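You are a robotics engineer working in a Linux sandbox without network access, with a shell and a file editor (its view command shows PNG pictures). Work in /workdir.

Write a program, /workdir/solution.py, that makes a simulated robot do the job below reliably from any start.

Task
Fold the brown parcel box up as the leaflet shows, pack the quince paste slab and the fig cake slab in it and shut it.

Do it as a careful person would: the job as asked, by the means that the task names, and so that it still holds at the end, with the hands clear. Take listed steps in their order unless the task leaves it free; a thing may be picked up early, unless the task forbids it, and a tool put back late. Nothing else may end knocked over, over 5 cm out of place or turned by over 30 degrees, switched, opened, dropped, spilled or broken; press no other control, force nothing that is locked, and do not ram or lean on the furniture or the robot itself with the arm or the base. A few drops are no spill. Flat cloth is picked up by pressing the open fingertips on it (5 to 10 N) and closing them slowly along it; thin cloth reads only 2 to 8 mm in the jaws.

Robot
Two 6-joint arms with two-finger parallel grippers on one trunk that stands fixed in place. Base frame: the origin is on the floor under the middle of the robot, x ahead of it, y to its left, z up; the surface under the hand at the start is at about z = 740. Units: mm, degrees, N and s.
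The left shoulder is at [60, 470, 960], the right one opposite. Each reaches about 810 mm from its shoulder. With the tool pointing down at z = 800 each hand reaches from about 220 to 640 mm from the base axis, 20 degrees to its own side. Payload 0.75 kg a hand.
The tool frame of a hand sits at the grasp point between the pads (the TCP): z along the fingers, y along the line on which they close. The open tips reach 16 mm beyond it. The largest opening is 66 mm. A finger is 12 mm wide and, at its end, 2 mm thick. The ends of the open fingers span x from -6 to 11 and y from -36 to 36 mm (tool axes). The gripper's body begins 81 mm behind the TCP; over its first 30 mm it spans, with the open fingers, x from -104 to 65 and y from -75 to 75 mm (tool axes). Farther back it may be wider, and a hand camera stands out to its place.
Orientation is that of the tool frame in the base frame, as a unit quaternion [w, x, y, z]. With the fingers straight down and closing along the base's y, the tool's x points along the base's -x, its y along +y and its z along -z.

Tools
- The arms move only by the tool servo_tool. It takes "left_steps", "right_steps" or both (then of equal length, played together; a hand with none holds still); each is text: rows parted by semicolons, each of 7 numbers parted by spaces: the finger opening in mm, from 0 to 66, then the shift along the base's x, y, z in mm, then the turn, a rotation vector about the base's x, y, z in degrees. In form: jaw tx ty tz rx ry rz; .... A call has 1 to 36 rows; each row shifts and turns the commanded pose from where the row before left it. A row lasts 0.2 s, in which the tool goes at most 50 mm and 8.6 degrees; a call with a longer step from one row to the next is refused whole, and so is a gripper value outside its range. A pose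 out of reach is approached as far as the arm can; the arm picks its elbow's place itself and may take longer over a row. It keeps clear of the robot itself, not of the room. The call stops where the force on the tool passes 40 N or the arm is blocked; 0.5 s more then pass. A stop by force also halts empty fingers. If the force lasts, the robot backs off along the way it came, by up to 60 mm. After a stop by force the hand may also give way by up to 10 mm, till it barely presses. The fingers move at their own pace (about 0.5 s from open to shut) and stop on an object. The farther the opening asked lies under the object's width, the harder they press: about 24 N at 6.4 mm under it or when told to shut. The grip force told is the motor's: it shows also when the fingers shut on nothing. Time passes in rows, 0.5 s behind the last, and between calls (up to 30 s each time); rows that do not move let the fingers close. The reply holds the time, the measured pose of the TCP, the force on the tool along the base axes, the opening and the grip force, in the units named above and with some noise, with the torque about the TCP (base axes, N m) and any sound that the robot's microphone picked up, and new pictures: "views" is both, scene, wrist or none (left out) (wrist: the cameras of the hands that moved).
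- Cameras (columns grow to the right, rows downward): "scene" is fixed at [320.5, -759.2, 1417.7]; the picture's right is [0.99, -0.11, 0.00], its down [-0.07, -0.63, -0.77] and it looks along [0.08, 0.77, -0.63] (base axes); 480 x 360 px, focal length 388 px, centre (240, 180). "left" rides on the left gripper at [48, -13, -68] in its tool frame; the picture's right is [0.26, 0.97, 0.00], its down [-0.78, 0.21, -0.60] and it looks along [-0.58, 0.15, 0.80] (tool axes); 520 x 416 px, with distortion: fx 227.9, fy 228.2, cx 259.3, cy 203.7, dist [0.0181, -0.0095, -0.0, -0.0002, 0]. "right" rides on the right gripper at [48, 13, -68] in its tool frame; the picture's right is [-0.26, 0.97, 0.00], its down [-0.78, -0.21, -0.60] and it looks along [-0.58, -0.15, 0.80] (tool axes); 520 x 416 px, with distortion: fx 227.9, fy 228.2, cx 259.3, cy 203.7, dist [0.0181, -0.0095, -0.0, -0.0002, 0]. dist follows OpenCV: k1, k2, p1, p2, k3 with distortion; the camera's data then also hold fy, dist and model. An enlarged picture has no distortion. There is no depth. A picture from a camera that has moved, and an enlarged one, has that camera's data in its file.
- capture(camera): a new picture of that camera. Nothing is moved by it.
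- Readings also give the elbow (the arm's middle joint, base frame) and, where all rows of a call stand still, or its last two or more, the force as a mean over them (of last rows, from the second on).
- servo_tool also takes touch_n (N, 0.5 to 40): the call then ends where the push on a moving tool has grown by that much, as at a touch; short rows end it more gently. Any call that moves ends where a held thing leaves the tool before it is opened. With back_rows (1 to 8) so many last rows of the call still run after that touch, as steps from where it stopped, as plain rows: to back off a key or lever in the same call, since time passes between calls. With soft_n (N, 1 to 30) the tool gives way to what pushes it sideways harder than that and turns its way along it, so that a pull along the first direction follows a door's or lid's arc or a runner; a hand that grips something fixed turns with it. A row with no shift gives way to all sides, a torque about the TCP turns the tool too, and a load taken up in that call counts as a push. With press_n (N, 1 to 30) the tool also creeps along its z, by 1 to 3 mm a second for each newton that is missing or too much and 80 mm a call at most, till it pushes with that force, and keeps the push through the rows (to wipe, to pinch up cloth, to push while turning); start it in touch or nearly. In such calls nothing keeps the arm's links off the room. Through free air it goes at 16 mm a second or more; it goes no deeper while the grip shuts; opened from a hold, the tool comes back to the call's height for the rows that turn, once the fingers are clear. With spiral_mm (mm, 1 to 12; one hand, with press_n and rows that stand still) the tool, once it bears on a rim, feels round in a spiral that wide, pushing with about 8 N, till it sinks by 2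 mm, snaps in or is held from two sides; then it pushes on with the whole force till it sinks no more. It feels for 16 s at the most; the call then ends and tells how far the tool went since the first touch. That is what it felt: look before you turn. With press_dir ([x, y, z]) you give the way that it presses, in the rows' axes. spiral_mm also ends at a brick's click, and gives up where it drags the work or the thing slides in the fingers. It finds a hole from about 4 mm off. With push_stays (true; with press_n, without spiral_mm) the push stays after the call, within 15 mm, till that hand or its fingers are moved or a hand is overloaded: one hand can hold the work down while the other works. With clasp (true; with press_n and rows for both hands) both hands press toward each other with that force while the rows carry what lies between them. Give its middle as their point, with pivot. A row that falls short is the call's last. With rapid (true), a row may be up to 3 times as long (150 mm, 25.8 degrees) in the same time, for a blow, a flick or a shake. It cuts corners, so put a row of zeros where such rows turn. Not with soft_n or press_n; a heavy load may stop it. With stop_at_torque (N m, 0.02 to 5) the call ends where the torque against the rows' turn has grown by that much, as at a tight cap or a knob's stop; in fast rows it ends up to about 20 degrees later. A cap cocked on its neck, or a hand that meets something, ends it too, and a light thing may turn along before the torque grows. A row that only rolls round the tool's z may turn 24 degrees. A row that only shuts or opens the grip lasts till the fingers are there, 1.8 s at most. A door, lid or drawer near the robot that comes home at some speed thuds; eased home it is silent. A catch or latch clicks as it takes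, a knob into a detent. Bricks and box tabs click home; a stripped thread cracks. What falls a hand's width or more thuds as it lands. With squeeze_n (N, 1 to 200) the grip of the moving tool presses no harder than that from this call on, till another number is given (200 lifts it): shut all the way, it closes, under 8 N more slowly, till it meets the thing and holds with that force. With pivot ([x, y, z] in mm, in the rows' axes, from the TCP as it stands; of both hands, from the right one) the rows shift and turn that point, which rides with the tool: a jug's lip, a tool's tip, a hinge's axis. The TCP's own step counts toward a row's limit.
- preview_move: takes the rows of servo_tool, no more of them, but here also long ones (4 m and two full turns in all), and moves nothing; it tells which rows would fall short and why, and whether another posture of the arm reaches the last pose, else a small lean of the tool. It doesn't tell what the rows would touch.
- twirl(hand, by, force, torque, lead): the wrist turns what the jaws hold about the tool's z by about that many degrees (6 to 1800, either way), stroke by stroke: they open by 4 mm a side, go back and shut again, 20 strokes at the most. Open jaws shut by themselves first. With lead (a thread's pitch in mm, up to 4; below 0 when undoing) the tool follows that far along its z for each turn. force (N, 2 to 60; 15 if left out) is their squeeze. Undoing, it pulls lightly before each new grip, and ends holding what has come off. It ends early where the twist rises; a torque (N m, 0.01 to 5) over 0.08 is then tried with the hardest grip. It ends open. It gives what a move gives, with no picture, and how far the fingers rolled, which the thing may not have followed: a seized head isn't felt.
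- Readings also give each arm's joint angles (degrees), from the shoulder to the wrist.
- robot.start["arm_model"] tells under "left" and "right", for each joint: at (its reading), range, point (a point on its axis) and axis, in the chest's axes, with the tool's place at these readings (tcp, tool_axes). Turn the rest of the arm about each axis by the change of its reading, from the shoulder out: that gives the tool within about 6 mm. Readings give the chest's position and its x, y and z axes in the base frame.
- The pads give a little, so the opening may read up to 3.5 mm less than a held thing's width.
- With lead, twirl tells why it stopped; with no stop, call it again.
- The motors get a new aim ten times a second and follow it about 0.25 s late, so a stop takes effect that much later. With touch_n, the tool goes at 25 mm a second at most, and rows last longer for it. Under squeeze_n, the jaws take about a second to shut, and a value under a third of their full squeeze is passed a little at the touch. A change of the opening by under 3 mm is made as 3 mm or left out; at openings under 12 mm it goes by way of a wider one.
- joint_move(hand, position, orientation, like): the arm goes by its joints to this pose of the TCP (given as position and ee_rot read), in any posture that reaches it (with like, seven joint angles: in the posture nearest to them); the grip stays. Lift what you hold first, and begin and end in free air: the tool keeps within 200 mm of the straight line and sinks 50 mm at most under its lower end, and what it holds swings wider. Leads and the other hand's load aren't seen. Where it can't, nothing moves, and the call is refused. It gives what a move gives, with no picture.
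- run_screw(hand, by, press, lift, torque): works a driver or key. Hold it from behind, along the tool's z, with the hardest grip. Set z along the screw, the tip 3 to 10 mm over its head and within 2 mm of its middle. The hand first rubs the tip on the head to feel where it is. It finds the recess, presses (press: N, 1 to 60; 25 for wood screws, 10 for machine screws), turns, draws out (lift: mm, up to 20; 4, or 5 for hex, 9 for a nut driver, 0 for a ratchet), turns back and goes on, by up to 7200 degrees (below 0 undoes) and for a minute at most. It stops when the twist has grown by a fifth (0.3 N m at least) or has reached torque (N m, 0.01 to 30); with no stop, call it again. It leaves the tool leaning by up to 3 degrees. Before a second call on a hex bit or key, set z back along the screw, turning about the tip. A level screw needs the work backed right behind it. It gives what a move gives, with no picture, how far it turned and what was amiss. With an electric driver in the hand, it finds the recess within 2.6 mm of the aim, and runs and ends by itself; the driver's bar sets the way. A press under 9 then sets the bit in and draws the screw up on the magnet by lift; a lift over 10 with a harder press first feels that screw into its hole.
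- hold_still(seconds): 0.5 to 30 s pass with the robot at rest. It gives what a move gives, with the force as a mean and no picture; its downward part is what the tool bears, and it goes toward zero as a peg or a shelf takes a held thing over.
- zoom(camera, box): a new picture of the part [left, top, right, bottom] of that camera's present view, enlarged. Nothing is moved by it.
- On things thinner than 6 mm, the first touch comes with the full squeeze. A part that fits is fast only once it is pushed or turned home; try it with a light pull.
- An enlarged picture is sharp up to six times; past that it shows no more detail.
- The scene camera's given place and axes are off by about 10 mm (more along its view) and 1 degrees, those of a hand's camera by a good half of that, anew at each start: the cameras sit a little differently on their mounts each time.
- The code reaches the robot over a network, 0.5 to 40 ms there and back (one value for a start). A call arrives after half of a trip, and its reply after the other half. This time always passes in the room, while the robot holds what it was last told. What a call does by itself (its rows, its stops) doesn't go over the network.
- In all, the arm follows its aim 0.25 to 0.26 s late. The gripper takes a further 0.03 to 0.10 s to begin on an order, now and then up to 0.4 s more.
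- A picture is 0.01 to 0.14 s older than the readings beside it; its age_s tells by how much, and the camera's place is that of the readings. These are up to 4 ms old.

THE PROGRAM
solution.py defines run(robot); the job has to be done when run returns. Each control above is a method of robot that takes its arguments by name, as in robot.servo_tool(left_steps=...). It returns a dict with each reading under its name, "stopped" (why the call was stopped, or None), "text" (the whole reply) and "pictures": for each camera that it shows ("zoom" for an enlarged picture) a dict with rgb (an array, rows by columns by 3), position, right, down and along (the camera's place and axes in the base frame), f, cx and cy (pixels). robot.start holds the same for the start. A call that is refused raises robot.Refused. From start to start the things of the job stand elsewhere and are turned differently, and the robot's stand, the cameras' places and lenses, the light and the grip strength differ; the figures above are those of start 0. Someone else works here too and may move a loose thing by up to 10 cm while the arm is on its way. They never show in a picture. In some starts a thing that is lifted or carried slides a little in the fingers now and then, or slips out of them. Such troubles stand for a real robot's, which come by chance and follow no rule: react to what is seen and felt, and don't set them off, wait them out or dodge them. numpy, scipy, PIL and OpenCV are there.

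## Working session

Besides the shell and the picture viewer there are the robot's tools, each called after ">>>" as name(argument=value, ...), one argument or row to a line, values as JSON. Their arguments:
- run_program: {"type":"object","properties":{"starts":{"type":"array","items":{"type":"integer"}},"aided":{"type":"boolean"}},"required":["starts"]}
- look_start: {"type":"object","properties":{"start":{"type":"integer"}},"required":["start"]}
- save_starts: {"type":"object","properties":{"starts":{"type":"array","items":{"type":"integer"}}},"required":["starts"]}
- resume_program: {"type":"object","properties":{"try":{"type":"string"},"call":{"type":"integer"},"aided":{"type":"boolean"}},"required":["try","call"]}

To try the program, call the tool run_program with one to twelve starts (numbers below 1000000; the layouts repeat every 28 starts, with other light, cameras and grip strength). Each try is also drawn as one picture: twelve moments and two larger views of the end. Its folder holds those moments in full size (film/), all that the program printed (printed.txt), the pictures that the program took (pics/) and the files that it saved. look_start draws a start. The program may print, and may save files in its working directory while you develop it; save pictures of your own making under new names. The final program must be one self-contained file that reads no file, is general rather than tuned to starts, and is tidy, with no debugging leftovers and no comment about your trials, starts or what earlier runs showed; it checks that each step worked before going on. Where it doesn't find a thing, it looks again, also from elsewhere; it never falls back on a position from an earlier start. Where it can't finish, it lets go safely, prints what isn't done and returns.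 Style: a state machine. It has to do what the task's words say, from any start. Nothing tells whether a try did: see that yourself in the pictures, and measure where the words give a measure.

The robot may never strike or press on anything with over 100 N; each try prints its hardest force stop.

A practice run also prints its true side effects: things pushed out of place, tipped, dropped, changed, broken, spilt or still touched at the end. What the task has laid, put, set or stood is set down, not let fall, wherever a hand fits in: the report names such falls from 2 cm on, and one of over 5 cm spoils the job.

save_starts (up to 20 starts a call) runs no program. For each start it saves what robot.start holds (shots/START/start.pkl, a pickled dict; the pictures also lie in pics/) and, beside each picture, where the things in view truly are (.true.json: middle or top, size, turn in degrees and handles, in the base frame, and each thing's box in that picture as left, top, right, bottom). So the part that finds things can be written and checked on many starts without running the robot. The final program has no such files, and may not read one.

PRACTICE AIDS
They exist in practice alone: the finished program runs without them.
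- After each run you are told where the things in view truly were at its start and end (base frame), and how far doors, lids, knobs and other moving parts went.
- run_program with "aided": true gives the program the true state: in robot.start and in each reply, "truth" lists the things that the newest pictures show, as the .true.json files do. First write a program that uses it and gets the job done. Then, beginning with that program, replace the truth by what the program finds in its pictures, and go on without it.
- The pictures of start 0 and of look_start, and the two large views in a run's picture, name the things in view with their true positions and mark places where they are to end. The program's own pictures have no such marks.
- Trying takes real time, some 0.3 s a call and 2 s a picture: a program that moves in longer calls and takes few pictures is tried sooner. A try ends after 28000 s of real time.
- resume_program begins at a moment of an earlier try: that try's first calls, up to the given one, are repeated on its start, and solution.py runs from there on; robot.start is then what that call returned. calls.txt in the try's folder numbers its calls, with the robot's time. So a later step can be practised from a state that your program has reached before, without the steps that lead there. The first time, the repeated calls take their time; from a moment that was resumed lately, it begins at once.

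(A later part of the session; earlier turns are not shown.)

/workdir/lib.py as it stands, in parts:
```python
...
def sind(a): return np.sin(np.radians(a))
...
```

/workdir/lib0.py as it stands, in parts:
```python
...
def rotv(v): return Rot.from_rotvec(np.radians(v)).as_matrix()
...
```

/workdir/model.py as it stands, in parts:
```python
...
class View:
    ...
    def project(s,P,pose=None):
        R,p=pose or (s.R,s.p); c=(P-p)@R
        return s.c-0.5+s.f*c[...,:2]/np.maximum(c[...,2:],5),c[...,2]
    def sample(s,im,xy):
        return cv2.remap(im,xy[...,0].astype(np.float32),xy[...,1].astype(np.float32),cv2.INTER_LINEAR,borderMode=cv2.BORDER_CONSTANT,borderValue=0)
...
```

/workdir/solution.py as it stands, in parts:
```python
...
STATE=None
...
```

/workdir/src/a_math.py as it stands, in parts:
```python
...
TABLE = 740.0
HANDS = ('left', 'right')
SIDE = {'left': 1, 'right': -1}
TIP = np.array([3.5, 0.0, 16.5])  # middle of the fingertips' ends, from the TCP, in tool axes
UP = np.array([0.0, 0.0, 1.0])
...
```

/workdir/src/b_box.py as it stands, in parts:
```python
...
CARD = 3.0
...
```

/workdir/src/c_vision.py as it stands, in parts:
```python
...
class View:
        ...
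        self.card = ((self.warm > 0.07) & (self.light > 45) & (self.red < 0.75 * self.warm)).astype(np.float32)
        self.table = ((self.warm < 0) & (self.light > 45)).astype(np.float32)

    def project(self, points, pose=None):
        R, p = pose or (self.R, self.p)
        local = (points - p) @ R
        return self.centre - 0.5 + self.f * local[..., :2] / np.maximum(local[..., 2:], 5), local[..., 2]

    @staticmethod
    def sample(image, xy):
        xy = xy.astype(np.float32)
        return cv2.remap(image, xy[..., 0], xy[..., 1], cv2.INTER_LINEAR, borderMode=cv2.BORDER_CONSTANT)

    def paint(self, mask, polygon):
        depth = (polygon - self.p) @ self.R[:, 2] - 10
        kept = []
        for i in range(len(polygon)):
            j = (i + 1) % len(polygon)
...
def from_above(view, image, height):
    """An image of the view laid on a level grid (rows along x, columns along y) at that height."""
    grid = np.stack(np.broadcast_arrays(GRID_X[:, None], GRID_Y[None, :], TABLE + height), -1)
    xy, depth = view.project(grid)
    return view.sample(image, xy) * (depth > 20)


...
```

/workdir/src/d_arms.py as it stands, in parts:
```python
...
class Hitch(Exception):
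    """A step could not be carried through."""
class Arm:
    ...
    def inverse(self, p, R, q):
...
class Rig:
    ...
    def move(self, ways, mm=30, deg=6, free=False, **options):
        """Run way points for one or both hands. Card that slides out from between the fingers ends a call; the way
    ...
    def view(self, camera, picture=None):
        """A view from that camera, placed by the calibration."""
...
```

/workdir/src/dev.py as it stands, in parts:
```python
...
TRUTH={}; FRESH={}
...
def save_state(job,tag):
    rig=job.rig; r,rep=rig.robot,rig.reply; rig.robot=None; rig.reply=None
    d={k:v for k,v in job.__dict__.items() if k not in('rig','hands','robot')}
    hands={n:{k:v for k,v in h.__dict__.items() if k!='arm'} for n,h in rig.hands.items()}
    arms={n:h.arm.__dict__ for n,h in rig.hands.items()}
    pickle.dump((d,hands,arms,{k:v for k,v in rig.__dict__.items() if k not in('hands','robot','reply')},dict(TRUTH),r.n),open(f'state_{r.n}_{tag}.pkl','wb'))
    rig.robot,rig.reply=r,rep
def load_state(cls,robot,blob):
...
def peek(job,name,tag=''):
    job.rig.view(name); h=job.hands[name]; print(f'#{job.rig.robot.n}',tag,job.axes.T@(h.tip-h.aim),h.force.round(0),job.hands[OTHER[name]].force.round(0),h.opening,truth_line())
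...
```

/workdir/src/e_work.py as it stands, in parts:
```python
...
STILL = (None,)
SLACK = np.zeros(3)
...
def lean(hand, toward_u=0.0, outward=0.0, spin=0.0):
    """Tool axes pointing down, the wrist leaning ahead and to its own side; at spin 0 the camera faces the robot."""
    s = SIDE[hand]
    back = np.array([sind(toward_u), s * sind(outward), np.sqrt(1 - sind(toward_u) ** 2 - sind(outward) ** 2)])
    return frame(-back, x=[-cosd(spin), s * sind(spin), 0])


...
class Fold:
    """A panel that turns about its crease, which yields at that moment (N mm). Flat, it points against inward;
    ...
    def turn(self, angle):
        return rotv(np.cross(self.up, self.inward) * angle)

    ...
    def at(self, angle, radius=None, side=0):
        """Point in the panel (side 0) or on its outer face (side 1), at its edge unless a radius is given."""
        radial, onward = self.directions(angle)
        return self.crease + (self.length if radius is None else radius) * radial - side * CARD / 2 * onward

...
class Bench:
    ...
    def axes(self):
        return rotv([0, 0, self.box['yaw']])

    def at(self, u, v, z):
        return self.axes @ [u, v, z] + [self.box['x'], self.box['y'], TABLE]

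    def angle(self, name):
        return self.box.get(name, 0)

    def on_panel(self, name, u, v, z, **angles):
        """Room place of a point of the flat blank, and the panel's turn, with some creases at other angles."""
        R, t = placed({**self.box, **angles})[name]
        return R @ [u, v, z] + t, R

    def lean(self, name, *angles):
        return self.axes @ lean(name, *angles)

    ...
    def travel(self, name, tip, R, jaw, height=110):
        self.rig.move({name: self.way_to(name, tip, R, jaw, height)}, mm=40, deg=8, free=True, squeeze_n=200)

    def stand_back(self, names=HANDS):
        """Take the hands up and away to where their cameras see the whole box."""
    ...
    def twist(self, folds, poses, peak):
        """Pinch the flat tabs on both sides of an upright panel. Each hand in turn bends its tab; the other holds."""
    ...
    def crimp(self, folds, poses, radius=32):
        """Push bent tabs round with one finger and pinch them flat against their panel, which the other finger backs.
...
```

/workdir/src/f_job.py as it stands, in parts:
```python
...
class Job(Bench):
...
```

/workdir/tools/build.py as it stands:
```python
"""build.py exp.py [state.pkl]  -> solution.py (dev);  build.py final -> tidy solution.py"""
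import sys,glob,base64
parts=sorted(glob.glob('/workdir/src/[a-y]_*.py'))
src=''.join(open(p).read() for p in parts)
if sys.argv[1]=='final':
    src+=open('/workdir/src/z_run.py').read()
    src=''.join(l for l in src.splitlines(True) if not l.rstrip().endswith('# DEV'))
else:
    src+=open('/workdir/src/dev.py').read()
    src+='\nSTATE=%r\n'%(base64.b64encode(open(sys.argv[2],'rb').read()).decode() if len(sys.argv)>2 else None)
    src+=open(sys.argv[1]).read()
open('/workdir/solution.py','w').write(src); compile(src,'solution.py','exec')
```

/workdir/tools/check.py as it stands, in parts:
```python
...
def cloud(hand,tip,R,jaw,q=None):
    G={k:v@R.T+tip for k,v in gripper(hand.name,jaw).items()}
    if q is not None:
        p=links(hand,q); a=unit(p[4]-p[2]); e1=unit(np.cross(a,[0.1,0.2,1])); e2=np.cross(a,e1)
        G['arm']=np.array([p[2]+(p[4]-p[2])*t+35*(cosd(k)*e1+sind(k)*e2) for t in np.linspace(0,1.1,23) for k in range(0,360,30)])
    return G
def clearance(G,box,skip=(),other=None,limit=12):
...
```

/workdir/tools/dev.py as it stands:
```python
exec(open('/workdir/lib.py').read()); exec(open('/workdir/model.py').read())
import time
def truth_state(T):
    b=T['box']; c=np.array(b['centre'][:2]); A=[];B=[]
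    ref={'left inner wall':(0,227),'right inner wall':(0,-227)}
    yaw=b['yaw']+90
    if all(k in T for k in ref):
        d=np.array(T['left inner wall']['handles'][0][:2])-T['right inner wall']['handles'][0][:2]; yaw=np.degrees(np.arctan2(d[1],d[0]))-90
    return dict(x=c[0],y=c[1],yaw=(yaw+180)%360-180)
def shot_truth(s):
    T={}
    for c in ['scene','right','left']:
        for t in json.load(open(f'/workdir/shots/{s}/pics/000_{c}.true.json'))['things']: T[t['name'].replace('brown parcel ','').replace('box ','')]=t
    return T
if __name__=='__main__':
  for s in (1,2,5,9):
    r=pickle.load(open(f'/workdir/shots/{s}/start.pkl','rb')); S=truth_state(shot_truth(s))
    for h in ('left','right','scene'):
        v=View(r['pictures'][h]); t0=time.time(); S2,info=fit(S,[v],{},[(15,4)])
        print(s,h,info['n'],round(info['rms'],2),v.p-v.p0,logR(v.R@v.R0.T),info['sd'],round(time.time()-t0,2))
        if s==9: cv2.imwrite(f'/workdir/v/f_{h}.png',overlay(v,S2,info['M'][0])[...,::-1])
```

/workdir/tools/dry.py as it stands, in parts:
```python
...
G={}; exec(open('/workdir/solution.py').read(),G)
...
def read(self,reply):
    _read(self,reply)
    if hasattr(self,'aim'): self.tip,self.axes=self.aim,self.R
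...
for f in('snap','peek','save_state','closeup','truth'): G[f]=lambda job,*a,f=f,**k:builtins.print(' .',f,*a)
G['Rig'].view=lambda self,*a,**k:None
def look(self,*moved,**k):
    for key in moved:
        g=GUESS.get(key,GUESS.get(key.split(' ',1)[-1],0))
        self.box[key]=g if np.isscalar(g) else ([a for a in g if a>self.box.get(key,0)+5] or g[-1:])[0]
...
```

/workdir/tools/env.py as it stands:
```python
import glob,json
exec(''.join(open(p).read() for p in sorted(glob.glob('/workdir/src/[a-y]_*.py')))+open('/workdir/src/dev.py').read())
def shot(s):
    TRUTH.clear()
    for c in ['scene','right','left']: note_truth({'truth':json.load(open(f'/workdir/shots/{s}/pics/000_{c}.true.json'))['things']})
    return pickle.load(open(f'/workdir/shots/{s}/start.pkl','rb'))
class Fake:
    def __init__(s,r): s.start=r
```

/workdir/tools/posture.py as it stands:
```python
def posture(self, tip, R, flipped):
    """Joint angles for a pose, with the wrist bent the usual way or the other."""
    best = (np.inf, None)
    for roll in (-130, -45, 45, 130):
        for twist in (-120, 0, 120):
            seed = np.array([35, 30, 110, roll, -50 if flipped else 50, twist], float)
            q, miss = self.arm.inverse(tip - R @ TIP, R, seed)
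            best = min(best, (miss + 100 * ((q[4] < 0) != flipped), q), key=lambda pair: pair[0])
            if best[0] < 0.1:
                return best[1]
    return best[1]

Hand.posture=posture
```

>>> resume_program(
  try="085_start0",
  call=214,
  aided=true,
)

```text
start 0: the program ran to its end; ended at 448 s after 51 calls; force stops 0; side effects: none; picture: runs/086_start0/film.png
truly, at the start (base frame, mm): brown parcel box middle [331.0, 38.0, 741.0], turned -89.0 degrees; quince paste slab middle [463.0, 295.0, 750.0], turned -106.0 degrees; brown parcel box inside top [335.0, 38.0, 743.0], turned -89.0 degrees; fig cake slab middle [377.0, -335.0, 750.0], turned -114.0 degrees; brown parcel box left back ear middle [416.0, 160.0, 741.0], turned to 0.0 degrees (shut 90.0, open 0.0); brown parcel box right wall top middle [334.0, -129.0, 741.0], turned to 0.0 degrees (shut 90.0, open 0.0); brown parcel box right inner wall middle [335.0, -164.0, 741.0], turned to 0.0 degrees (shut 90.0, open 0.0); brown parcel box left wall top middle [327.0, 205.0, 741.0], turned to 0.0 degrees (shut 90.0, open 0.0); brown parcel box left inner wall middle [326.0, 240.0, 741.0], turned to 0.0 degrees (shut 90.0, open 0.0); brown parcel box right outer wall middle [334.0, -93.0, 741.0], turned to -0.0 degrees (shut 90.0, open 0.0); brown parcel box left outer wall middle [328.0, 169.0, 741.0], turned to -0.0 degrees (shut 90.0, open 0.0); brown parcel box right front ear middle [246.0, -84.0, 741.0], turned to -0.0 degrees (shut 90.0, open 0.0); brown parcel box left lid wing middle [505.0, 153.0, 741.0], turned to 0.0 degrees (shut 90.0, open 0.0); brown parcel box right back ear middle [421.0, -80.0, 741.0], turned to 0.0 degrees (shut 90.0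, open 0.0); brown parcel box left front ear middle [241.0, 156.0, 741.0], turned to -0.0 degrees (shut 90.0, open 0.0); brown parcel box back wall middle [420.0, 40.0, 741.0], turned to -0.0 degrees (shut 90.0, open 0.0)
truly, at the end (base frame, mm): brown parcel box middle [356.0, 4.0, 741.0], turned -89.0 degrees; quince paste slab middle [463.0, 295.0, 750.0], turned -106.0 degrees; brown parcel box inside top [360.0, 4.0, 743.0], turned -89.0 degrees; fig cake slab middle [377.0, -335.0, 750.0], turned -114.0 degrees; brown parcel box right lid wing middle [416.0, -107.0, 862.0], turned to 0.0 degrees (shut 90.0, open 0.0); brown parcel box left lid wing middle [414.0, 115.0, 862.0], turned to 0.0 degrees (shut 90.0, open 0.0); brown parcel box tuck flap middle [417.0, 4.0, 945.0], turned to 0.0 degrees (shut 90.0, open 0.0); brown parcel box right wall top middle [357.0, -91.0, 807.0], turned to 82.0 degrees (shut 90.0, open 0.0); brown parcel box left wall top middle [355.0, 99.0, 807.0], turned to 80.7 degrees (shut 90.0, open 0.0); brown parcel box right outer wall middle [357.0, -95.0, 774.0], turned to 89.6 degrees (shut 90.0, open 0.0); brown parcel box right inner wall middle [357.0, -88.0, 775.0], turned to 97.3 degrees (shut 90.0, open 0.0); brown parcel box left outer wall middle [355.0, 102.0, 774.0], turned to 89.6 degrees (shut 90.0, open 0.0); brown parcel box lid middle [415.0, 4.0, 861.0], turned to -0.3 degrees (shut 90.0, open 0.0); brown parcel box left front ear middle [323.0, 99.0, 773.0], turned to 89.5 degrees (shut 90.0, open 0.0); brown parcel box left inner wall middle [355.0, 95.0, 776.0], turned to 98.6 degrees (shut 90.0, open 0.0); brown parcel box left back ear middle [387.0, 99.0, 773.0], turned to 89.5 degrees (shut 90.0, open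 0.0)
truly, parts that move: brown parcel box left back ear turns from 90 (shut) to 0 (open) degrees: 0 at the start, 0 to 90 on the way, 89.5 at the end; brown parcel box right wall top turns from 90 (shut) to 0 (open) degrees: 0 at the start, 0 to 98.4 on the way, 82 at the end; brown parcel box right inner wall turns from 90 (shut) to 0 (open) degrees: 0 at the start, 0 to 108.6 on the way, 97.3 at the end; brown parcel box left wall top turns from 90 (shut) to 0 (open) degrees: 0 at the start, 0 to 81 on the way, 80.7 at the end; brown parcel box left inner wall turns from 90 (shut) to 0 (open) degrees: 0 at the start, 0 to 110.9 on the way, 98.6 at the end; brown parcel box right outer wall turns from 90 (shut) to 0 (open) degrees: -0 at the start, -0.6 to 90.4 on the way, 89.6 at the end; brown parcel box left outer wall turns from 90 (shut) to 0 (open) degrees: -0 at the start, -0 to 90.4 on the way, 89.6 at the end; brown parcel box right front ear turns from 90 (shut) to 0 (open) degrees: -0 at the start, -0 to 90 on the way, 89.5 at the end
  look#220 506 x=328.3/326.0 y=-31.9/-30.0 yaw=2.4/3.0 front=87.2/87.2 back=114.4 lo=89.1/89.6 lt=79.9/80.6~2 li=99.0/98.6~2 lfe=89.5/89.5~2 lbe=90.8/89.5 rfe=84.5/86.5~2 rbe=88.7/89.7~2 
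  look#230 424 x=356.2/354.0 y=-0.0/2.0 yaw=-0.5/0.0 front=87.2/87.3 back=114.8/86.0 lo=89.2/89.6 lt=79.9/80.6~2 li=99.0/98.7~2 lfe=89.3/89.5~2 lbe=90.7/89.5 rfe=84.5/86.5~2 rbe=88.7/89.6~2 
#238 under [-0.3  0.5  0.4] [-4. -3.  3.] [ 4. -6. -2.] 65.9 T[353,5,756 y0 t8] back=86 front=87 lbe=90 lfe=90 li=100 lo=90 lt=80 rbe=90 rfe=86
#240 lowered [-0.1  0.5 -0.1] [-4. -3.  3.] [-4.  7. 12.] 65.9 T[355,2,741 y0 t0] back=86 front=88 lbe=90 lfe=90 li=100 lo=90 lt=81 rfe=86 ri=2 ro=5 rt=3
#242 peak [ 0.2 -0.3 -3.9] [-4. -6.  2.] [-1.  5. 10.] 29.7 T[355,2,741 y0 t0] front=88 lbe=90 lfe=90 li=100 lo=90 lt=81 rbe=90 rfe=89 ri=7 ro=84 rt=8
  look#246 289 x=357.4/355.0 y=1.6/2.0 yaw=-0.6/0.0 front=87.6/87.5 back=116.2/86.1 lo=90.0/90.4 lt=80.0/80.9~2 li=99.0/99.4~2 lfe=89.3/90.0~2 lbe=90.7/90.0~2 ro=40.2 rfe=84.3/88.9~2 rbe=88.7/89.5~2 
#249 upright [ 2.1 -0.2 -2.2] [-3. -5.  2.] [-2.  5. 13.] 64.0 T[356,4,741 y0 t0] back=86 front=88 lbe=90 lfe=90 li=99 lo=90 lt=81 rbe=90 rfe=89 ri=4 ro=86 rt=5
#251 broken [ 2.5 -1.7 -2.9] [-4. -6.  5.] [-1.  6. 12.] 54.7 T[356,4,741 y0 t0] front=88 lbe=90 lfe=90 li=99 lo=90 lt=81 rbe=90 rfe=90 ri=12 ro=90 rt=68
#253 down [0. 0. 0.] [-5. -6.  7.] [-1.  6. 12.] 29.5 T[356,4,741 y0 t0] back=86 front=88 lbe=90 lfe=90 li=99 lo=90 lt=81 rbe=90 rfe=90 ri=62 ro=90 rt=98
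#255 pinch [ 0.6  0.2 -0.3] [4. 8. 5.] [-1.  4. 11.] 8.7 T[356,4,741 y1 t0] back=86 front=87 lbe=90 lfe=90 li=99 lo=90 lt=81 rbe=90 rfe=90 ri=109 ro=90 rt=72
#257 tilt 0 [-0.1 -0.4 -0.4] [-2. -4. 21.] [-2.  3. 11.] 8.4 T[356,4,741 y1 t0] back=86 front=88 lbe=90 lfe=90 li=99 lo=90 lt=81 rbe=90 rfe=90 ri=104 ro=90 rt=76
NOTE  ['heard=click, click', 'SOUND heard: click, click']
#259 tilt 6 [-0.3  4.7 -0.7] [-1.  2. 17.] [-0.  4. 12.] 9.0 T[356,4,741 y1 t0] back=88 front=88 lbe=90 lfe=90 li=99 lo=90 lt=81 rbe=90 rfe=90 ri=99 ro=90 rt=81
True
  look#265 510 x=358.3/356.0 y=3.0/4.0 yaw=0.3/1.0 front=88.6/88.5 back=115.6~2 lo=90.5/89.6 lt=79.9/80.7~2 li=99.0/98.6~2 lfe=89.3/89.5~2 lbe=90.8/89.5 ro=90.0/89.6~2 rt=80.0/82.0~2 ri=99.0/97.3~2 rfe=84.3/89.5 rbe=89.9/89.5
```

```bash
cd /workdir && python3 -c "
from PIL import Image
im=Image.open('runs/086_start0/o265.jpg'); im.resize((1800,480)).save('v/a.png')"; ls runs/086_start0/state*
```

```text
runs/086_start0/state_220_ldone.pkl
runs/086_start0/state_230_moved.pkl
runs/086_start0/state_246_rside.pkl
runs/086_start0/state_255_pinch.pkl
runs/086_start0/state_265_rdone.pkl
```

View /workdir/v/a.png

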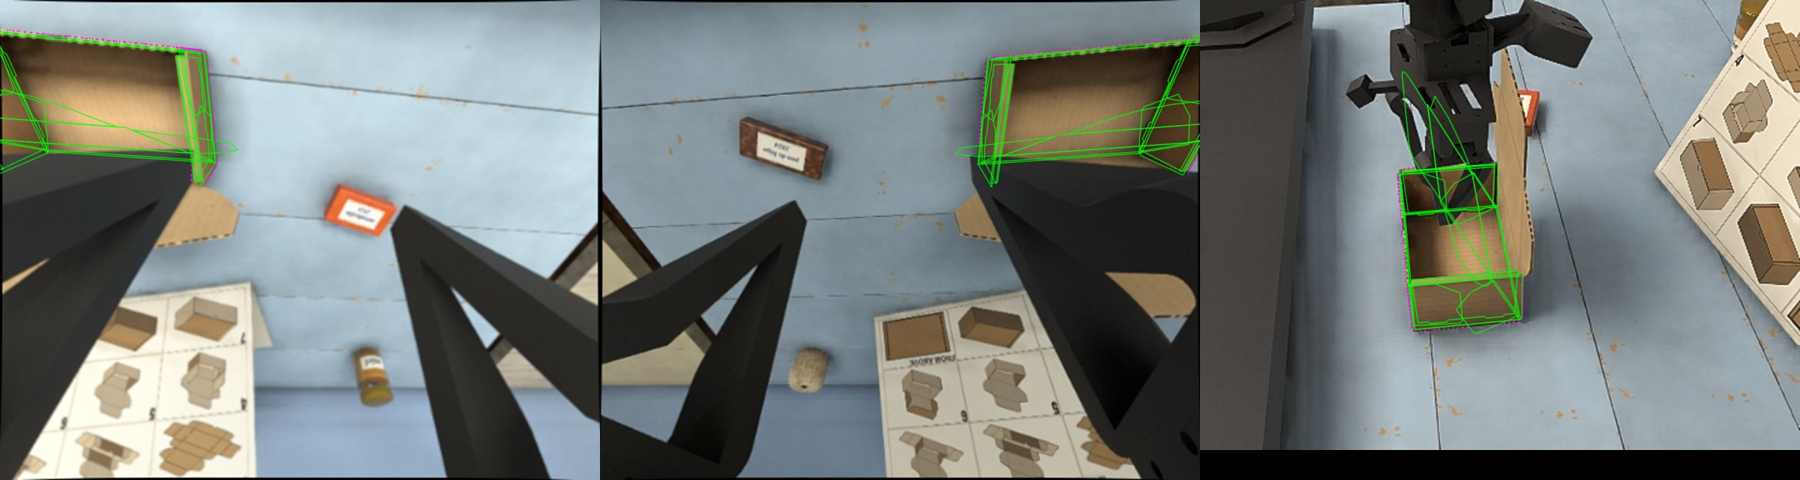

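```bash
cd /workdir && ls shots | wc -l && python3 - <<'EOF'
exec(open('/workdir/tools/env.py').read())
ims=[]
import collections
names=collections.Counter()
for s in range(28):
    r=shot(s)
    names.update(n for n,t in TRUTH.items() if 'now' not in t)
    if s<12:
        v=View(r['pictures']['scene'],'scene')
        im=np.dstack([from_above(v,v.rgb[...,c].astype(np.float32),10) for c in range(3)])[60:230,30:320][::-1,::-1]
        ims.append(cv2.resize(im.astype(np.uint8),None,fx=1.7,fy=1.7))
print(names)
print(TRUTH['quince paste slab'],TRUTH['fig cake slab'])
cv2.imwrite('v/a.png',np.vstack([np.hstack(ims[i:i+3]) for i in range(0,12,3)])[...,::-1])
EOF
```

```text
28
Counter({'box': 28, 'quince paste slab': 28, 'inside': 28, 'fig cake slab': 28})
{'name': 'quince paste slab', 'centre': [508.0, 264.0, 750.0], 'size': [88.0, 50.0, 21.0], 'yaw': 53.0, 'tilt': 0, 'foot_top_z': [740.0, 761.0], 'box': [308, 180, 333, 219]} {'name': 'fig cake slab', 'centre': [395.0, -464.0, 750.0], 'size': [100.0, 44.0, 20.0], 'yaw': 92.0, 'tilt': 0, 'foot_top_z': [740.0, 760.0]}
```

View /workdir/v/a.png

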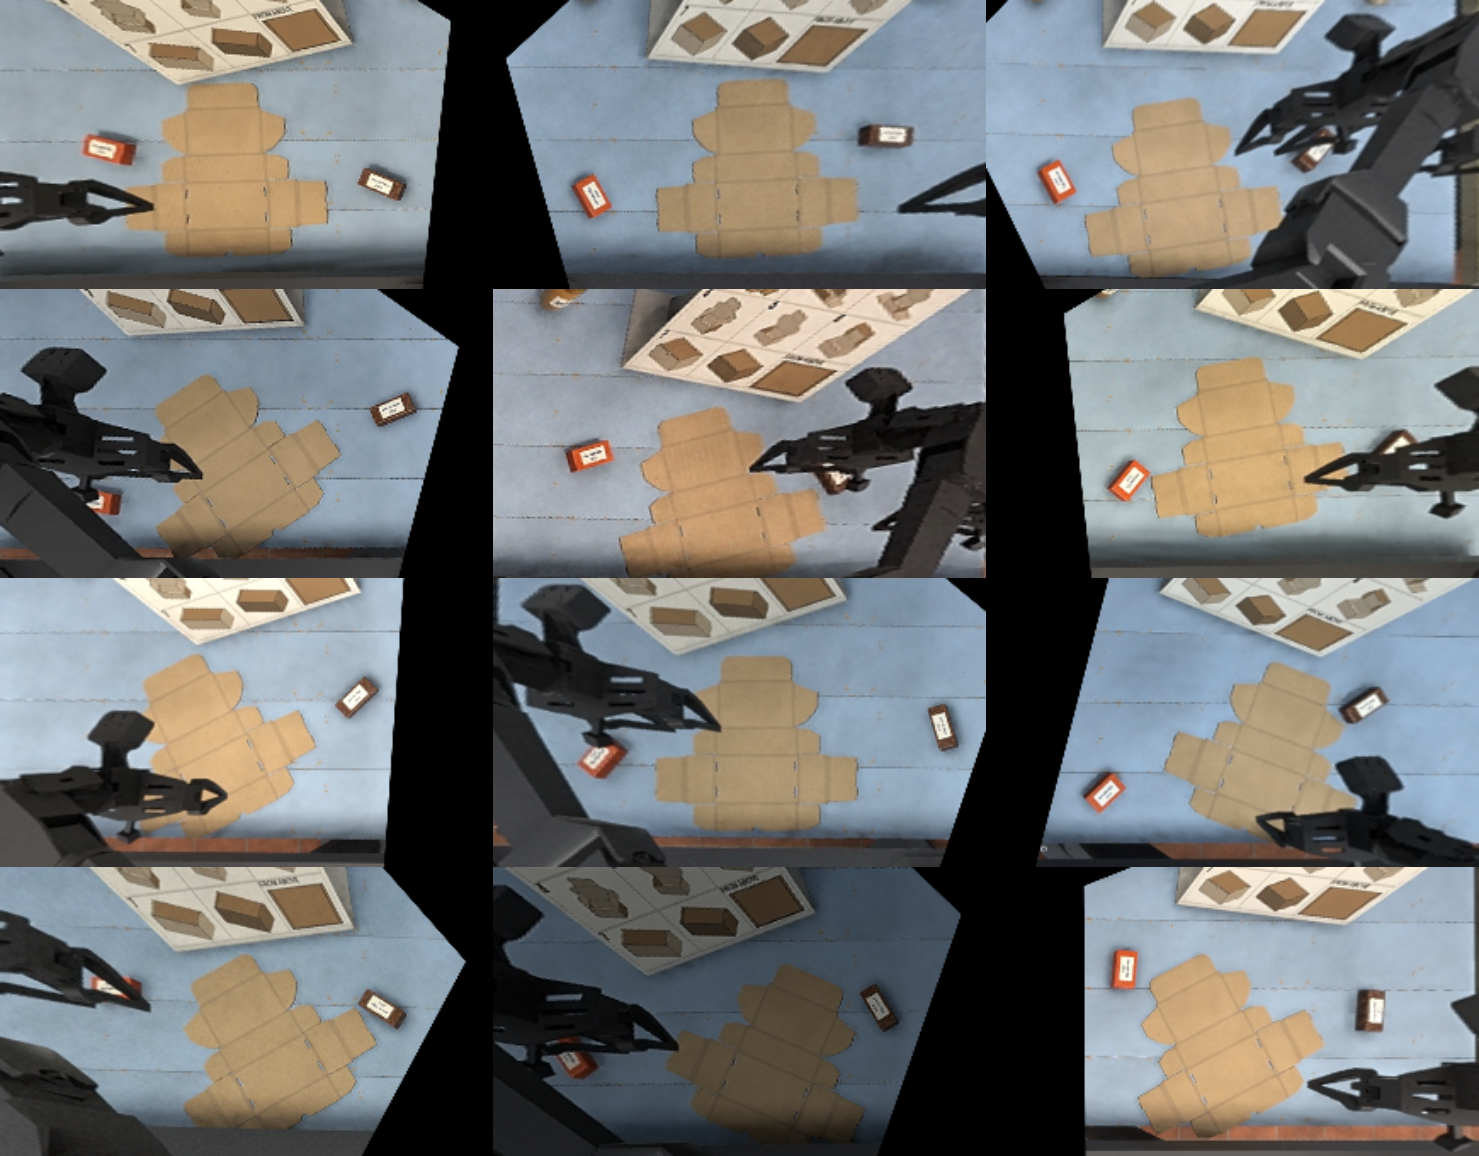

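```bash
cd /workdir && cat > /tmp/s1.py <<'EOF'
exec(open('/workdir/tools/env.py').read())
def on_level(v,xy,h):
    rays=np.c_[(xy-v.centre+0.5)/v.f,np.ones(len(xy))]@v.R.T
    return (v.p+rays*((TABLE+h-v.p[2])/np.minimum(rays[:,2:],-1e-3)))[:,:2]
import time
for s in range(28):
    r=shot(s); out=[]
    for c in ('scene','left','right'):
        v=View(r['pictures'][c],c)
        blue=cv2.GaussianBlur(v.rgb[...,2].astype(np.float32),(0,0),0.5)
        bright=(blue>0.6*cv2.dilate(blue,np.ones((15,15)))).astype(np.uint8)
        for k in cv2.findContours(bright,cv2.RETR_LIST,cv2.CHAIN_APPROX_NONE)[0]:
            if cv2.contourArea(k,True)>-30: continue
            P=on_level(v,k[:,0].astype(float),21).astype(np.float32)
            (x,y),(a,b),yaw=cv2.minAreaRect(P)
            if a<b: a,b,yaw=b,a,yaw+90
            if not(40<a<75 and 18<b<45 and 200<x<720): continue
            fill=cv2.contourArea(cv2.convexHull(P))/a/b
            ring=np.array([[u,w,0] for u in(-1,1) for w in(-.4,0,.4)])*[a/2+7,b,0]@rotv([0,0,yaw]).T+[x,y,TABLE+21]
            px=v.project(ring)[0][None]
            w,red=np.median(v.sample(v.warm,px)),np.median(v.sample(v.red,px))
            d,n=min((np.hypot(*(np.array(TRUTH[n]['centre'][:2])-[x,y])),n) for n in('quince paste slab','fig cake slab'))
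            if w>0.03 or d<40: out.append(f"{c[0]}:{n[0] if d<45 else 'X'} {a:.0f}x{b:.0f} f{fill:.2f} w{w:.2f} r{red:.2f} y{(yaw-TRUTH[n]['yaw']+90)%180-90:.0f}")
    print(s,' | '.join(out))
EOF
python3 /tmp/s1.py
```

```text
0 s:f 56x30 f0.98 w0.25 r0.15 y2 | s:q 58x30 f0.92 w0.30 r0.22 y1 | l:q 57x31 f0.97 w0.49 r0.35 y2 | r:f 55x31 f0.97 w0.24 r0.15 y-3
1 s:q 58x32 f0.97 w0.45 r0.33 y-0 | l:q 61x31 f0.97 w0.44 r0.33 y3
2 s:q 57x29 f0.97 w0.46 r0.33 y-3 | s:X 49x32 f0.68 w0.14 r0.09 y-3 | l:q 60x31 f0.98 w0.38 r0.27 y-1 | r:f 53x31 f0.96 w0.22 r0.13 y-0
3 s:f 56x30 f0.98 w0.25 r0.16 y-0 | s:X 49x24 f0.58 w0.03 r0.01 y-27 | l:q 56x30 f0.97 w0.45 r0.33 y2 | r:f 64x33 f0.69 w0.21 r0.13 y4
4 s:q 53x27 f0.97 w0.42 r0.31 y-3 | l:q 57x31 f0.95 w0.51 r0.35 y-1 | r:f 65x36 f0.94 w0.24 r0.15 y-2
5 s:q 56x30 f0.97 w0.48 r0.34 y1 | l:q 55x30 f0.97 w0.48 r0.34 y3 | r:f 54x31 f0.98 w0.27 r0.16 y-4
6 s:f 56x30 f0.97 w0.22 r0.15 y0 | s:X 47x42 f0.61 w0.04 r0.03 y24 | s:X 45x44 f0.70 w0.07 r0.03 y24 | l:q 55x30 f0.98 w0.44 r0.32 y-4 | r:f 64x33 f0.95 w0.25 r0.15 y1
7 s:f 58x31 f0.97 w0.22 r0.14 y-1 | s:q 58x32 f0.82 w0.25 r0.19 y-2 | l:q 58x34 f0.97 w0.43 r0.32 y-2 | r:f 58x33 f0.97 w0.21 r0.14 y-2
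8 s:q 57x31 f0.96 w0.36 r0.27 y-0 | l:q 56x31 f0.98 w0.45 r0.32 y-1 | r:f 61x32 f0.97 w0.24 r0.14 y3
9 s:f 57x30 f0.97 w0.22 r0.14 y-1 | s:q 62x20 f0.69 w0.20 r0.15 y-25 | l:X 40x38 f0.85 w0.07 r0.03 y3 | l:X 42x20 f0.60 w0.08 r0.04 y78 | r:X 65x32 f0.91 w0.21 r0.10 y17 | r:f 41x30 f0.96 w0.15 r0.09 y5
10 s:f 57x30 f0.99 w0.24 r0.15 y1 | s:q 41x31 f0.82 w0.18 r0.13 y-1 | l:X 45x25 f0.82 w0.13 r0.06 y48 | l:q 54x30 f0.95 w0.34 r0.26 y2
11 s:q 55x30 f0.98 w0.46 r0.34 y-0 | l:q 54x29 f0.95 w0.40 r0.29 y1 | r:f 54x29 f0.96 w0.21 r0.13 y-0
12 s:f 55x29 f0.98 w0.22 r0.14 y1 | l:q 66x35 f0.57 w0.02 r0.03 y1 | l:q 59x31 f0.94 w0.41 r0.30 y2 | r:f 62x32 f0.96 w0.22 r0.14 y0
13 s:X 60x31 f0.91 w0.18 r0.14 y3 | l:q 43x30 f0.93 w0.24 r0.17 y1 | r:f 60x32 f0.98 w0.14 r0.10 y-1
14 s:q 56x30 f0.98 w0.36 r0.26 y-1 | s:f 53x29 f0.90 w0.04 r0.02 y-1 | l:q 56x30 f0.98 w0.38 r0.28 y-1
15 s:q 57x31 f0.98 w0.45 r0.34 y0 | s:X 69x36 f0.53 w0.10 r0.06 y79 | s:X 68x33 f0.78 w0.04 r0.03 y82 | l:q 57x31 f0.97 w0.40 r0.30 y-2 | r:f 57x30 f0.97 w0.24 r0.15 y-2
16 s:f 56x30 f0.97 w0.23 r0.14 y-0 | s:q 49x32 f0.81 w0.03 r0.01 y84 | l:q 57x30 f0.96 w0.43 r0.30 y4 | r:f 60x33 f0.96 w0.24 r0.14 y1
17 s:q 55x29 f0.96 w0.36 r0.26 y0 | l:X 66x22 f0.78 w0.09 r0.04 y-37 | l:X 58x30 f0.80 w0.06 r0.03 y-35 | l:q 52x27 f0.96 w0.44 r0.31 y-0 | r:f 57x31 f0.99 w0.19 r0.12 y-2
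18 s:q 59x33 f0.94 w0.44 r0.31 y-1 | s:X 55x35 f0.70 w0.07 r0.04 y80 | l:q 56x30 f0.98 w0.47 r0.34 y5 | r:f 58x32 f0.98 w0.26 r0.16 y2
19 s:f 55x30 f0.98 w0.19 r0.12 y0 | l:X 66x35 f0.80 w0.09 r0.03 y-59 | l:q 57x31 f0.97 w0.43 r0.30 y2 | r:X 68x43 f0.89 w0.17 r0.08 y-54 | r:f 58x32 f0.98 w0.19 r0.12 y8
20 s:f 57x30 f0.99 w0.23 r0.15 y1 | s:q 57x32 f0.97 w0.45 r0.32 y1 | s:X 70x40 f0.69 w0.05 r0.02 y-4 | l:q 54x29 f0.97 w0.51 r0.36 y-1 | r:f 64x33 f0.96 w0.26 r0.15 y4
21 s:q 58x30 f0.97 w0.42 r0.31 y-0 | l:q 57x32 f0.96 w0.43 r0.31 y2 | r:f 55x30 f0.96 w0.22 r0.13 y-4
22 s:f 57x31 f0.96 w0.22 r0.14 y0 | s:q 60x31 f0.91 w0.21 r0.16 y-0 | l:q 52x31 f0.96 w0.47 r0.35 y5 | r:f 56x31 f0.97 w0.25 r0.16 y2
23 s:q 56x30 f0.98 w0.44 r0.31 y1 | s:X 59x21 f0.73 w0.18 r0.08 y-3 | s:f 56x30 f0.91 w0.16 r0.09 y2 | r:X 49x20 f0.59 w0.08 r0.03 y52 | r:f 59x32 f0.98 w0.22 r0.14 y0
24 s:f 57x31 f0.97 w0.29 r0.18 y-1 | s:X 70x32 f0.56 w0.07 r0.03 y27 | s:q 58x31 f0.94 w0.32 r0.25 y-1 | l:q 55x31 f0.98 w0.44 r0.31 y-1 | r:f 57x33 f0.96 w0.27 r0.18 y3
25 s:q 56x31 f0.95 w0.46 r0.33 y-1 | s:X 63x39 f0.82 w0.04 r0.01 y-40 | r:f 57x30 f0.82 w0.25 r0.15 y2
26 s:q 57x32 f0.93 w0.37 r0.28 y-0 | l:q 47x29 f0.84 w0.23 r0.16 y-3
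27 s:q 55x30 f0.97 w0.50 r0.35 y1 | s:X 43x22 f0.88 w0.11 r0.05 y-1 | r:f 56x30 f0.98 w0.21 r0.13 y-0
```

```bash
cd /workdir && cat >> src/c_vision.py <<'EOF'

SLABS = ('quince paste slab', 'fig cake slab')
SLAB_TOP = 21


def find_slabs(view, height=SLAB_TOP):
    """Slab name -> (x, y, yaw), found by the pale label on its orange or dark brown top at that height."""
    blue = cv2.GaussianBlur(view.rgb[..., 2].astype(np.float32), (0, 0), 0.5)
    pale = (blue > 0.6 * cv2.dilate(blue, np.ones((15, 15)))).astype(np.uint8)
    found = {}
    for contour in cv2.findContours(pale, cv2.RETR_LIST, cv2.CHAIN_APPROX_NONE)[0]:
        if cv2.contourArea(contour, True) > -30:
            continue
        points = view.on_level(contour[:, 0], height).astype(np.float32)
        (x, y), (long, wide), yaw = cv2.minAreaRect(points)
        if long < wide:
            long, wide, yaw = wide, long, yaw + 90
        if not (50 < long < 66 and 26 < wide < 36 and cv2.contourArea(cv2.convexHull(points)) > 0.92 * long * wide):
            continue
        beside = np.array([[u, v, 0] for u in (-35, 35) for v in (-12, 0, 12)]) @ rotv([0, 0, yaw]).T
        red = np.median(view.sample(view.red, view.project(beside + [x, y, TABLE + height])[0][None]))
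        if red > 0.11:
            found[SLABS[int(red < 0.22)]] = np.array([x, y, yaw])
    return found

EOF
python3 - <<'EOF'
s=open('/workdir/src/c_vision.py').read()
s=s.replace('''    @staticmethod
    def sample(''','''    def on_level(self, xy, height):
        """Where the rays through these pixels meet a level plane at that height over the table."""
        rays = np.c_[(xy - self.centre + 0.5) / self.f, np.ones(len(xy))] @ self.R.T
        return (self.p + rays * (TABLE + height - self.p[2]) / np.minimum(rays[:, 2:], -1e-3))[:, :2]

    @staticmethod
    def sample(''')
open('/workdir/src/c_vision.py','w').write(s)
EOF
cat >> src/f_job.py <<'EOF'

    def slab_grip(self, name, slab):
        """Pose that takes a slab across its width, with the hand leaning as it has to beside the lid."""
        x, y, yaw = slab
        least = np.interp(x, [320, 400], [-45, -5])
        spin = (-SIDE[name] * yaw - least) % 180 + least
        return np.array([x, y, TABLE + 8]), rotv(UP * SIDE[name] * (180 - spin)) @ lean(name, -12, 0, 180)

    def pick_up(self, slab):
        """Take a slab gently; the hand looks at it again from close above before it goes down. Returns the hand."""
        name = HANDS[int(self.slabs[slab][1] < 0)]
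        for _ in range(3):
            spot, R = self.slab_grip(name, self.slabs[slab])
            self.travel(name, spot + 45 * UP, R, 66, 0)
            seen = find_slabs(self.rig.view(name))
            print('   slab', seen, TRUTH.get(slab, {}).get('centre'), TRUTH.get(slab, {}).get('yaw'))  # DEV
            if slab not in seen:
                raise Hitch(f'the {slab} is not where it was')
            shift, self.slabs[slab] = seen[slab] - self.slabs[slab], seen[slab]
            if np.hypot(*shift[:2]) < 8 and abs(sind(shift[2])) < 0.1:
                break
        spot, R = spot + np.r_[shift[:2], 0], rotv(UP * ((shift[2] + 90) % 180 - 90)) @ R
        self.rig.move({name: [(spot + 25 * UP, R), (spot,), STILL]}, mm=10)
        self.rig.move({name: [(None, None, 0), STILL, STILL]}, squeeze_n=4)
        peek(self, name, 'gripped')  # DEV
        return name

    def pack(self, slab):
        name = self.pick_up(slab)
        hand = self.hands[name]
        spot = self.at(3, SIDE[name] * 37, hand.tip[2] - TABLE + CARD)
        R = self.lean(name, -12, 0, 180)
        beside = self.at(-30, SIDE[name] * 300, 105)
        way = [(hand.aim + 97 * UP,), (beside, R), (self.at(-10, SIDE[name] * 37, 105),), (spot + 80 * UP,), STILL]
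        self.rig.move({name: way}, mm=25, deg=7, free=True)
        peek(self, name, 'over')  # DEV
        self.rig.move({name: [(spot + 8 * UP, R), STILL]}, mm=15, free=True)
        self.rig.move({name: [(spot, R, None, -1.5 * UP), STILL]}, mm=4)
        peek(self, name, 'in')  # DEV
        self.rig.move({name: [(None, None, min(66, hand.opening + 10), SLACK), STILL, STILL, (spot + 95 * UP,)]}, mm=20)
EOF
cat > /tmp/c1.py <<'EOF'
exec(open('/workdir/tools/check.py').read())
job=Job(Fake(shot(0))); job.box={'x':360,'y':0,'yaw':0,'front':88,'back':88,**{f'{h} {w}':a for h in HANDS for w,a in(('front ear',90),('back ear',90),('outer',90),('top',81),('inner',98))}}
name='left'; h=job.hands[name]; s=1
print('pack',clearance(cloud(h,job.at(3,37,11),job.lean(name,-12,0,180),60),job.box))
for uu,r in((188,40),):
  crease,Q=job.on_panel('lid',uu,87.2,1.5); fold=Fold(crease,job.axes@[0,-1,0],r,250,Q[:,2])
  for args in((0,30,90),(0,15,90),(0,0,90),(0,15,-90),(0,0,-90)):
    P=job.lean(name,*args); print(args)
    for a in (0,45,90,125):
      R=fold.turn(a)@P; tip=fold.at(a); q=h.posture(tip,R,False)
      print('  ',a,q.round(0),round(h.arm.inverse(tip-R@TIP,R,q)[1],1),clearance(cloud(h,tip,R,3,q),{**job.box,'left wing':a},skip=['left wing']))
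EOF
python3 /tmp/c1.py
```

```text
pack f-/li:-1 f-/lt:-1 f-/lfe:2 f-/lo:5 f+/base:7 f-/base:7 f-/lbe:7 cam/lid:8 f+/table:10 f-/table:10
(0, 30, 90)
   0 [ 33.  23.  97.  34.  48. -77.] 0.0 
   45 [ 48.  15. 109.  -4.  28.   5.] 0.0 
   90 [ 60.  25.  92. -32.  54.  77.] 0.0 
   125 [ 62.  42.  63. -28.  83. 101.] 0.0 rail/flap:6
(0, 15, 90)
   0 [ 39.  27.  87.  14.  58. -58.] 0.0 
   45 [47. 22. 93. -1. 51.  3.] 0.0 
   90 [ 55.  29.  82. -13.  64.  60.] 0.0 
   125 [ 56.  40.  62. -13.  81.  93.] 0.0 rail/flap:-18 f-/flap:4 body/flap:7 f-/lid:10
(0, 0, 90)
   0 [ 44.  33.  74.  -0.  73. -46.] 0.0 block/flap:8 body/flap:10
   45 [47. 32. 76. -1. 73.  2.] 0.0 block/flap:7 body/flap:7
   90 [50. 36. 70.  0. 78. 49.] 0.0 body/flap:1 f-/flap:8
   125 [50. 41. 61.  1. 82. 85.] 0.0 f-/flap:-29 rail/flap:-17 body/flap:-0 f-/lid:0 f+/flap:9
(0, 15, -90)
   0 [ 38.  26.  88.  14.  57. 121.] 0.0 cam/flap:4
   45 [  47.   21.   96.   -1.   50. -175.] 6.1 cam/flap:1
   90 [  55.   28.   83.  -13.   63. -119.] 0.0 cam/flap:-6
   125 [ 57.  40.  62. -13.  81. -86.] 0.0 rail/flap:-18 cam/flap:-10 f+/flap:9 body/flap:10
(0, 0, -90)
   0 [ 43.  32.  76.   0.  72. 133.] 0.0 cam/flap:-21
   45 [  47.   31.   78.   -1.   72. -175.] 8.5 cam/flap:-13
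   90 [  50.   35.   71.    0.   77. -130.] 0.0 cam/flap:-8 body/flap:12
   125 [ 51.  40.  61.   1.  82. -94.] 0.0 f+/flap:-29 rail/flap:-17 cam/flap:-13 body/flap:-1 f+/lid:5
```

```bash
cd /workdir && python3 - <<'EOF'
s=open('/workdir/src/f_job.py').read()
s=s.replace("spot = self.at(3, SIDE[name] * 37, hand.tip[2] - TABLE + CARD)","spot = self.at(3, SIDE[name] * (58 - hand.opening / 2), hand.tip[2] - TABLE + CARD)")
s+='''
    def wing_folds(self):
        folds = {}
        for h, s in SIDE.items():
            crease, R = self.on_panel('lid', 188, s * 87.2, CARD / 2)
            folds[h] = Fold(crease, self.axes @ [0, -s, 0], 40, 250, R[:, 2])
        return folds, {h: self.lean(h, 90 - self.angle('back') - self.angle('lid'), 30, 90) for h in HANDS}

    def bend_wings(self):
        self.twist(*self.wing_folds(), 125)
        self.stand_back()
        self.look(*(h + ' wing' for h in HANDS))

    def fold_wings(self):
        self.crimp(*self.wing_folds())
        self.stand_back()
        self.look(*(h + ' wing' for h in HANDS))
'''
open('/workdir/src/f_job.py','w').write(s)
s=open('/workdir/tools/dry.py').read()
s=s.replace("G['Rig'].view=lambda","G['find_slabs']=lambda *a,**k:dict(zip(G['SLABS'],(np.array([463,295,74.]),np.array([377,-335,66.]))))\nG['Rig'].view=lambda")
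open('/workdir/tools/dry.py','w').write(s)
EOF
cat > exp.py <<'EOF'
def run(robot):
    job=load_state(Job,robot,STATE); rig=job.rig; R,L=job.hands['right'],job.hands['left']
    job.box['back']=88; job.look()
    job.slabs={}
    for h in HANDS: job.slabs.update(find_slabs(rig.view(h)))
    print(job.slabs)
    for s in SLABS:
        job.pack(s); job.stand_back(); job.look()
    save_state(job,'packed')
    job.bend_wings(); save_state(job,'bent')
    job.fold_wings(); save_state(job,'wings')
EOF
python3 tools/build.py exp.py runs/086_start0/state_265_rdone.pkl && python3 tools/dry.py | grep -v '^ \.'
```

```text
555 rows
```

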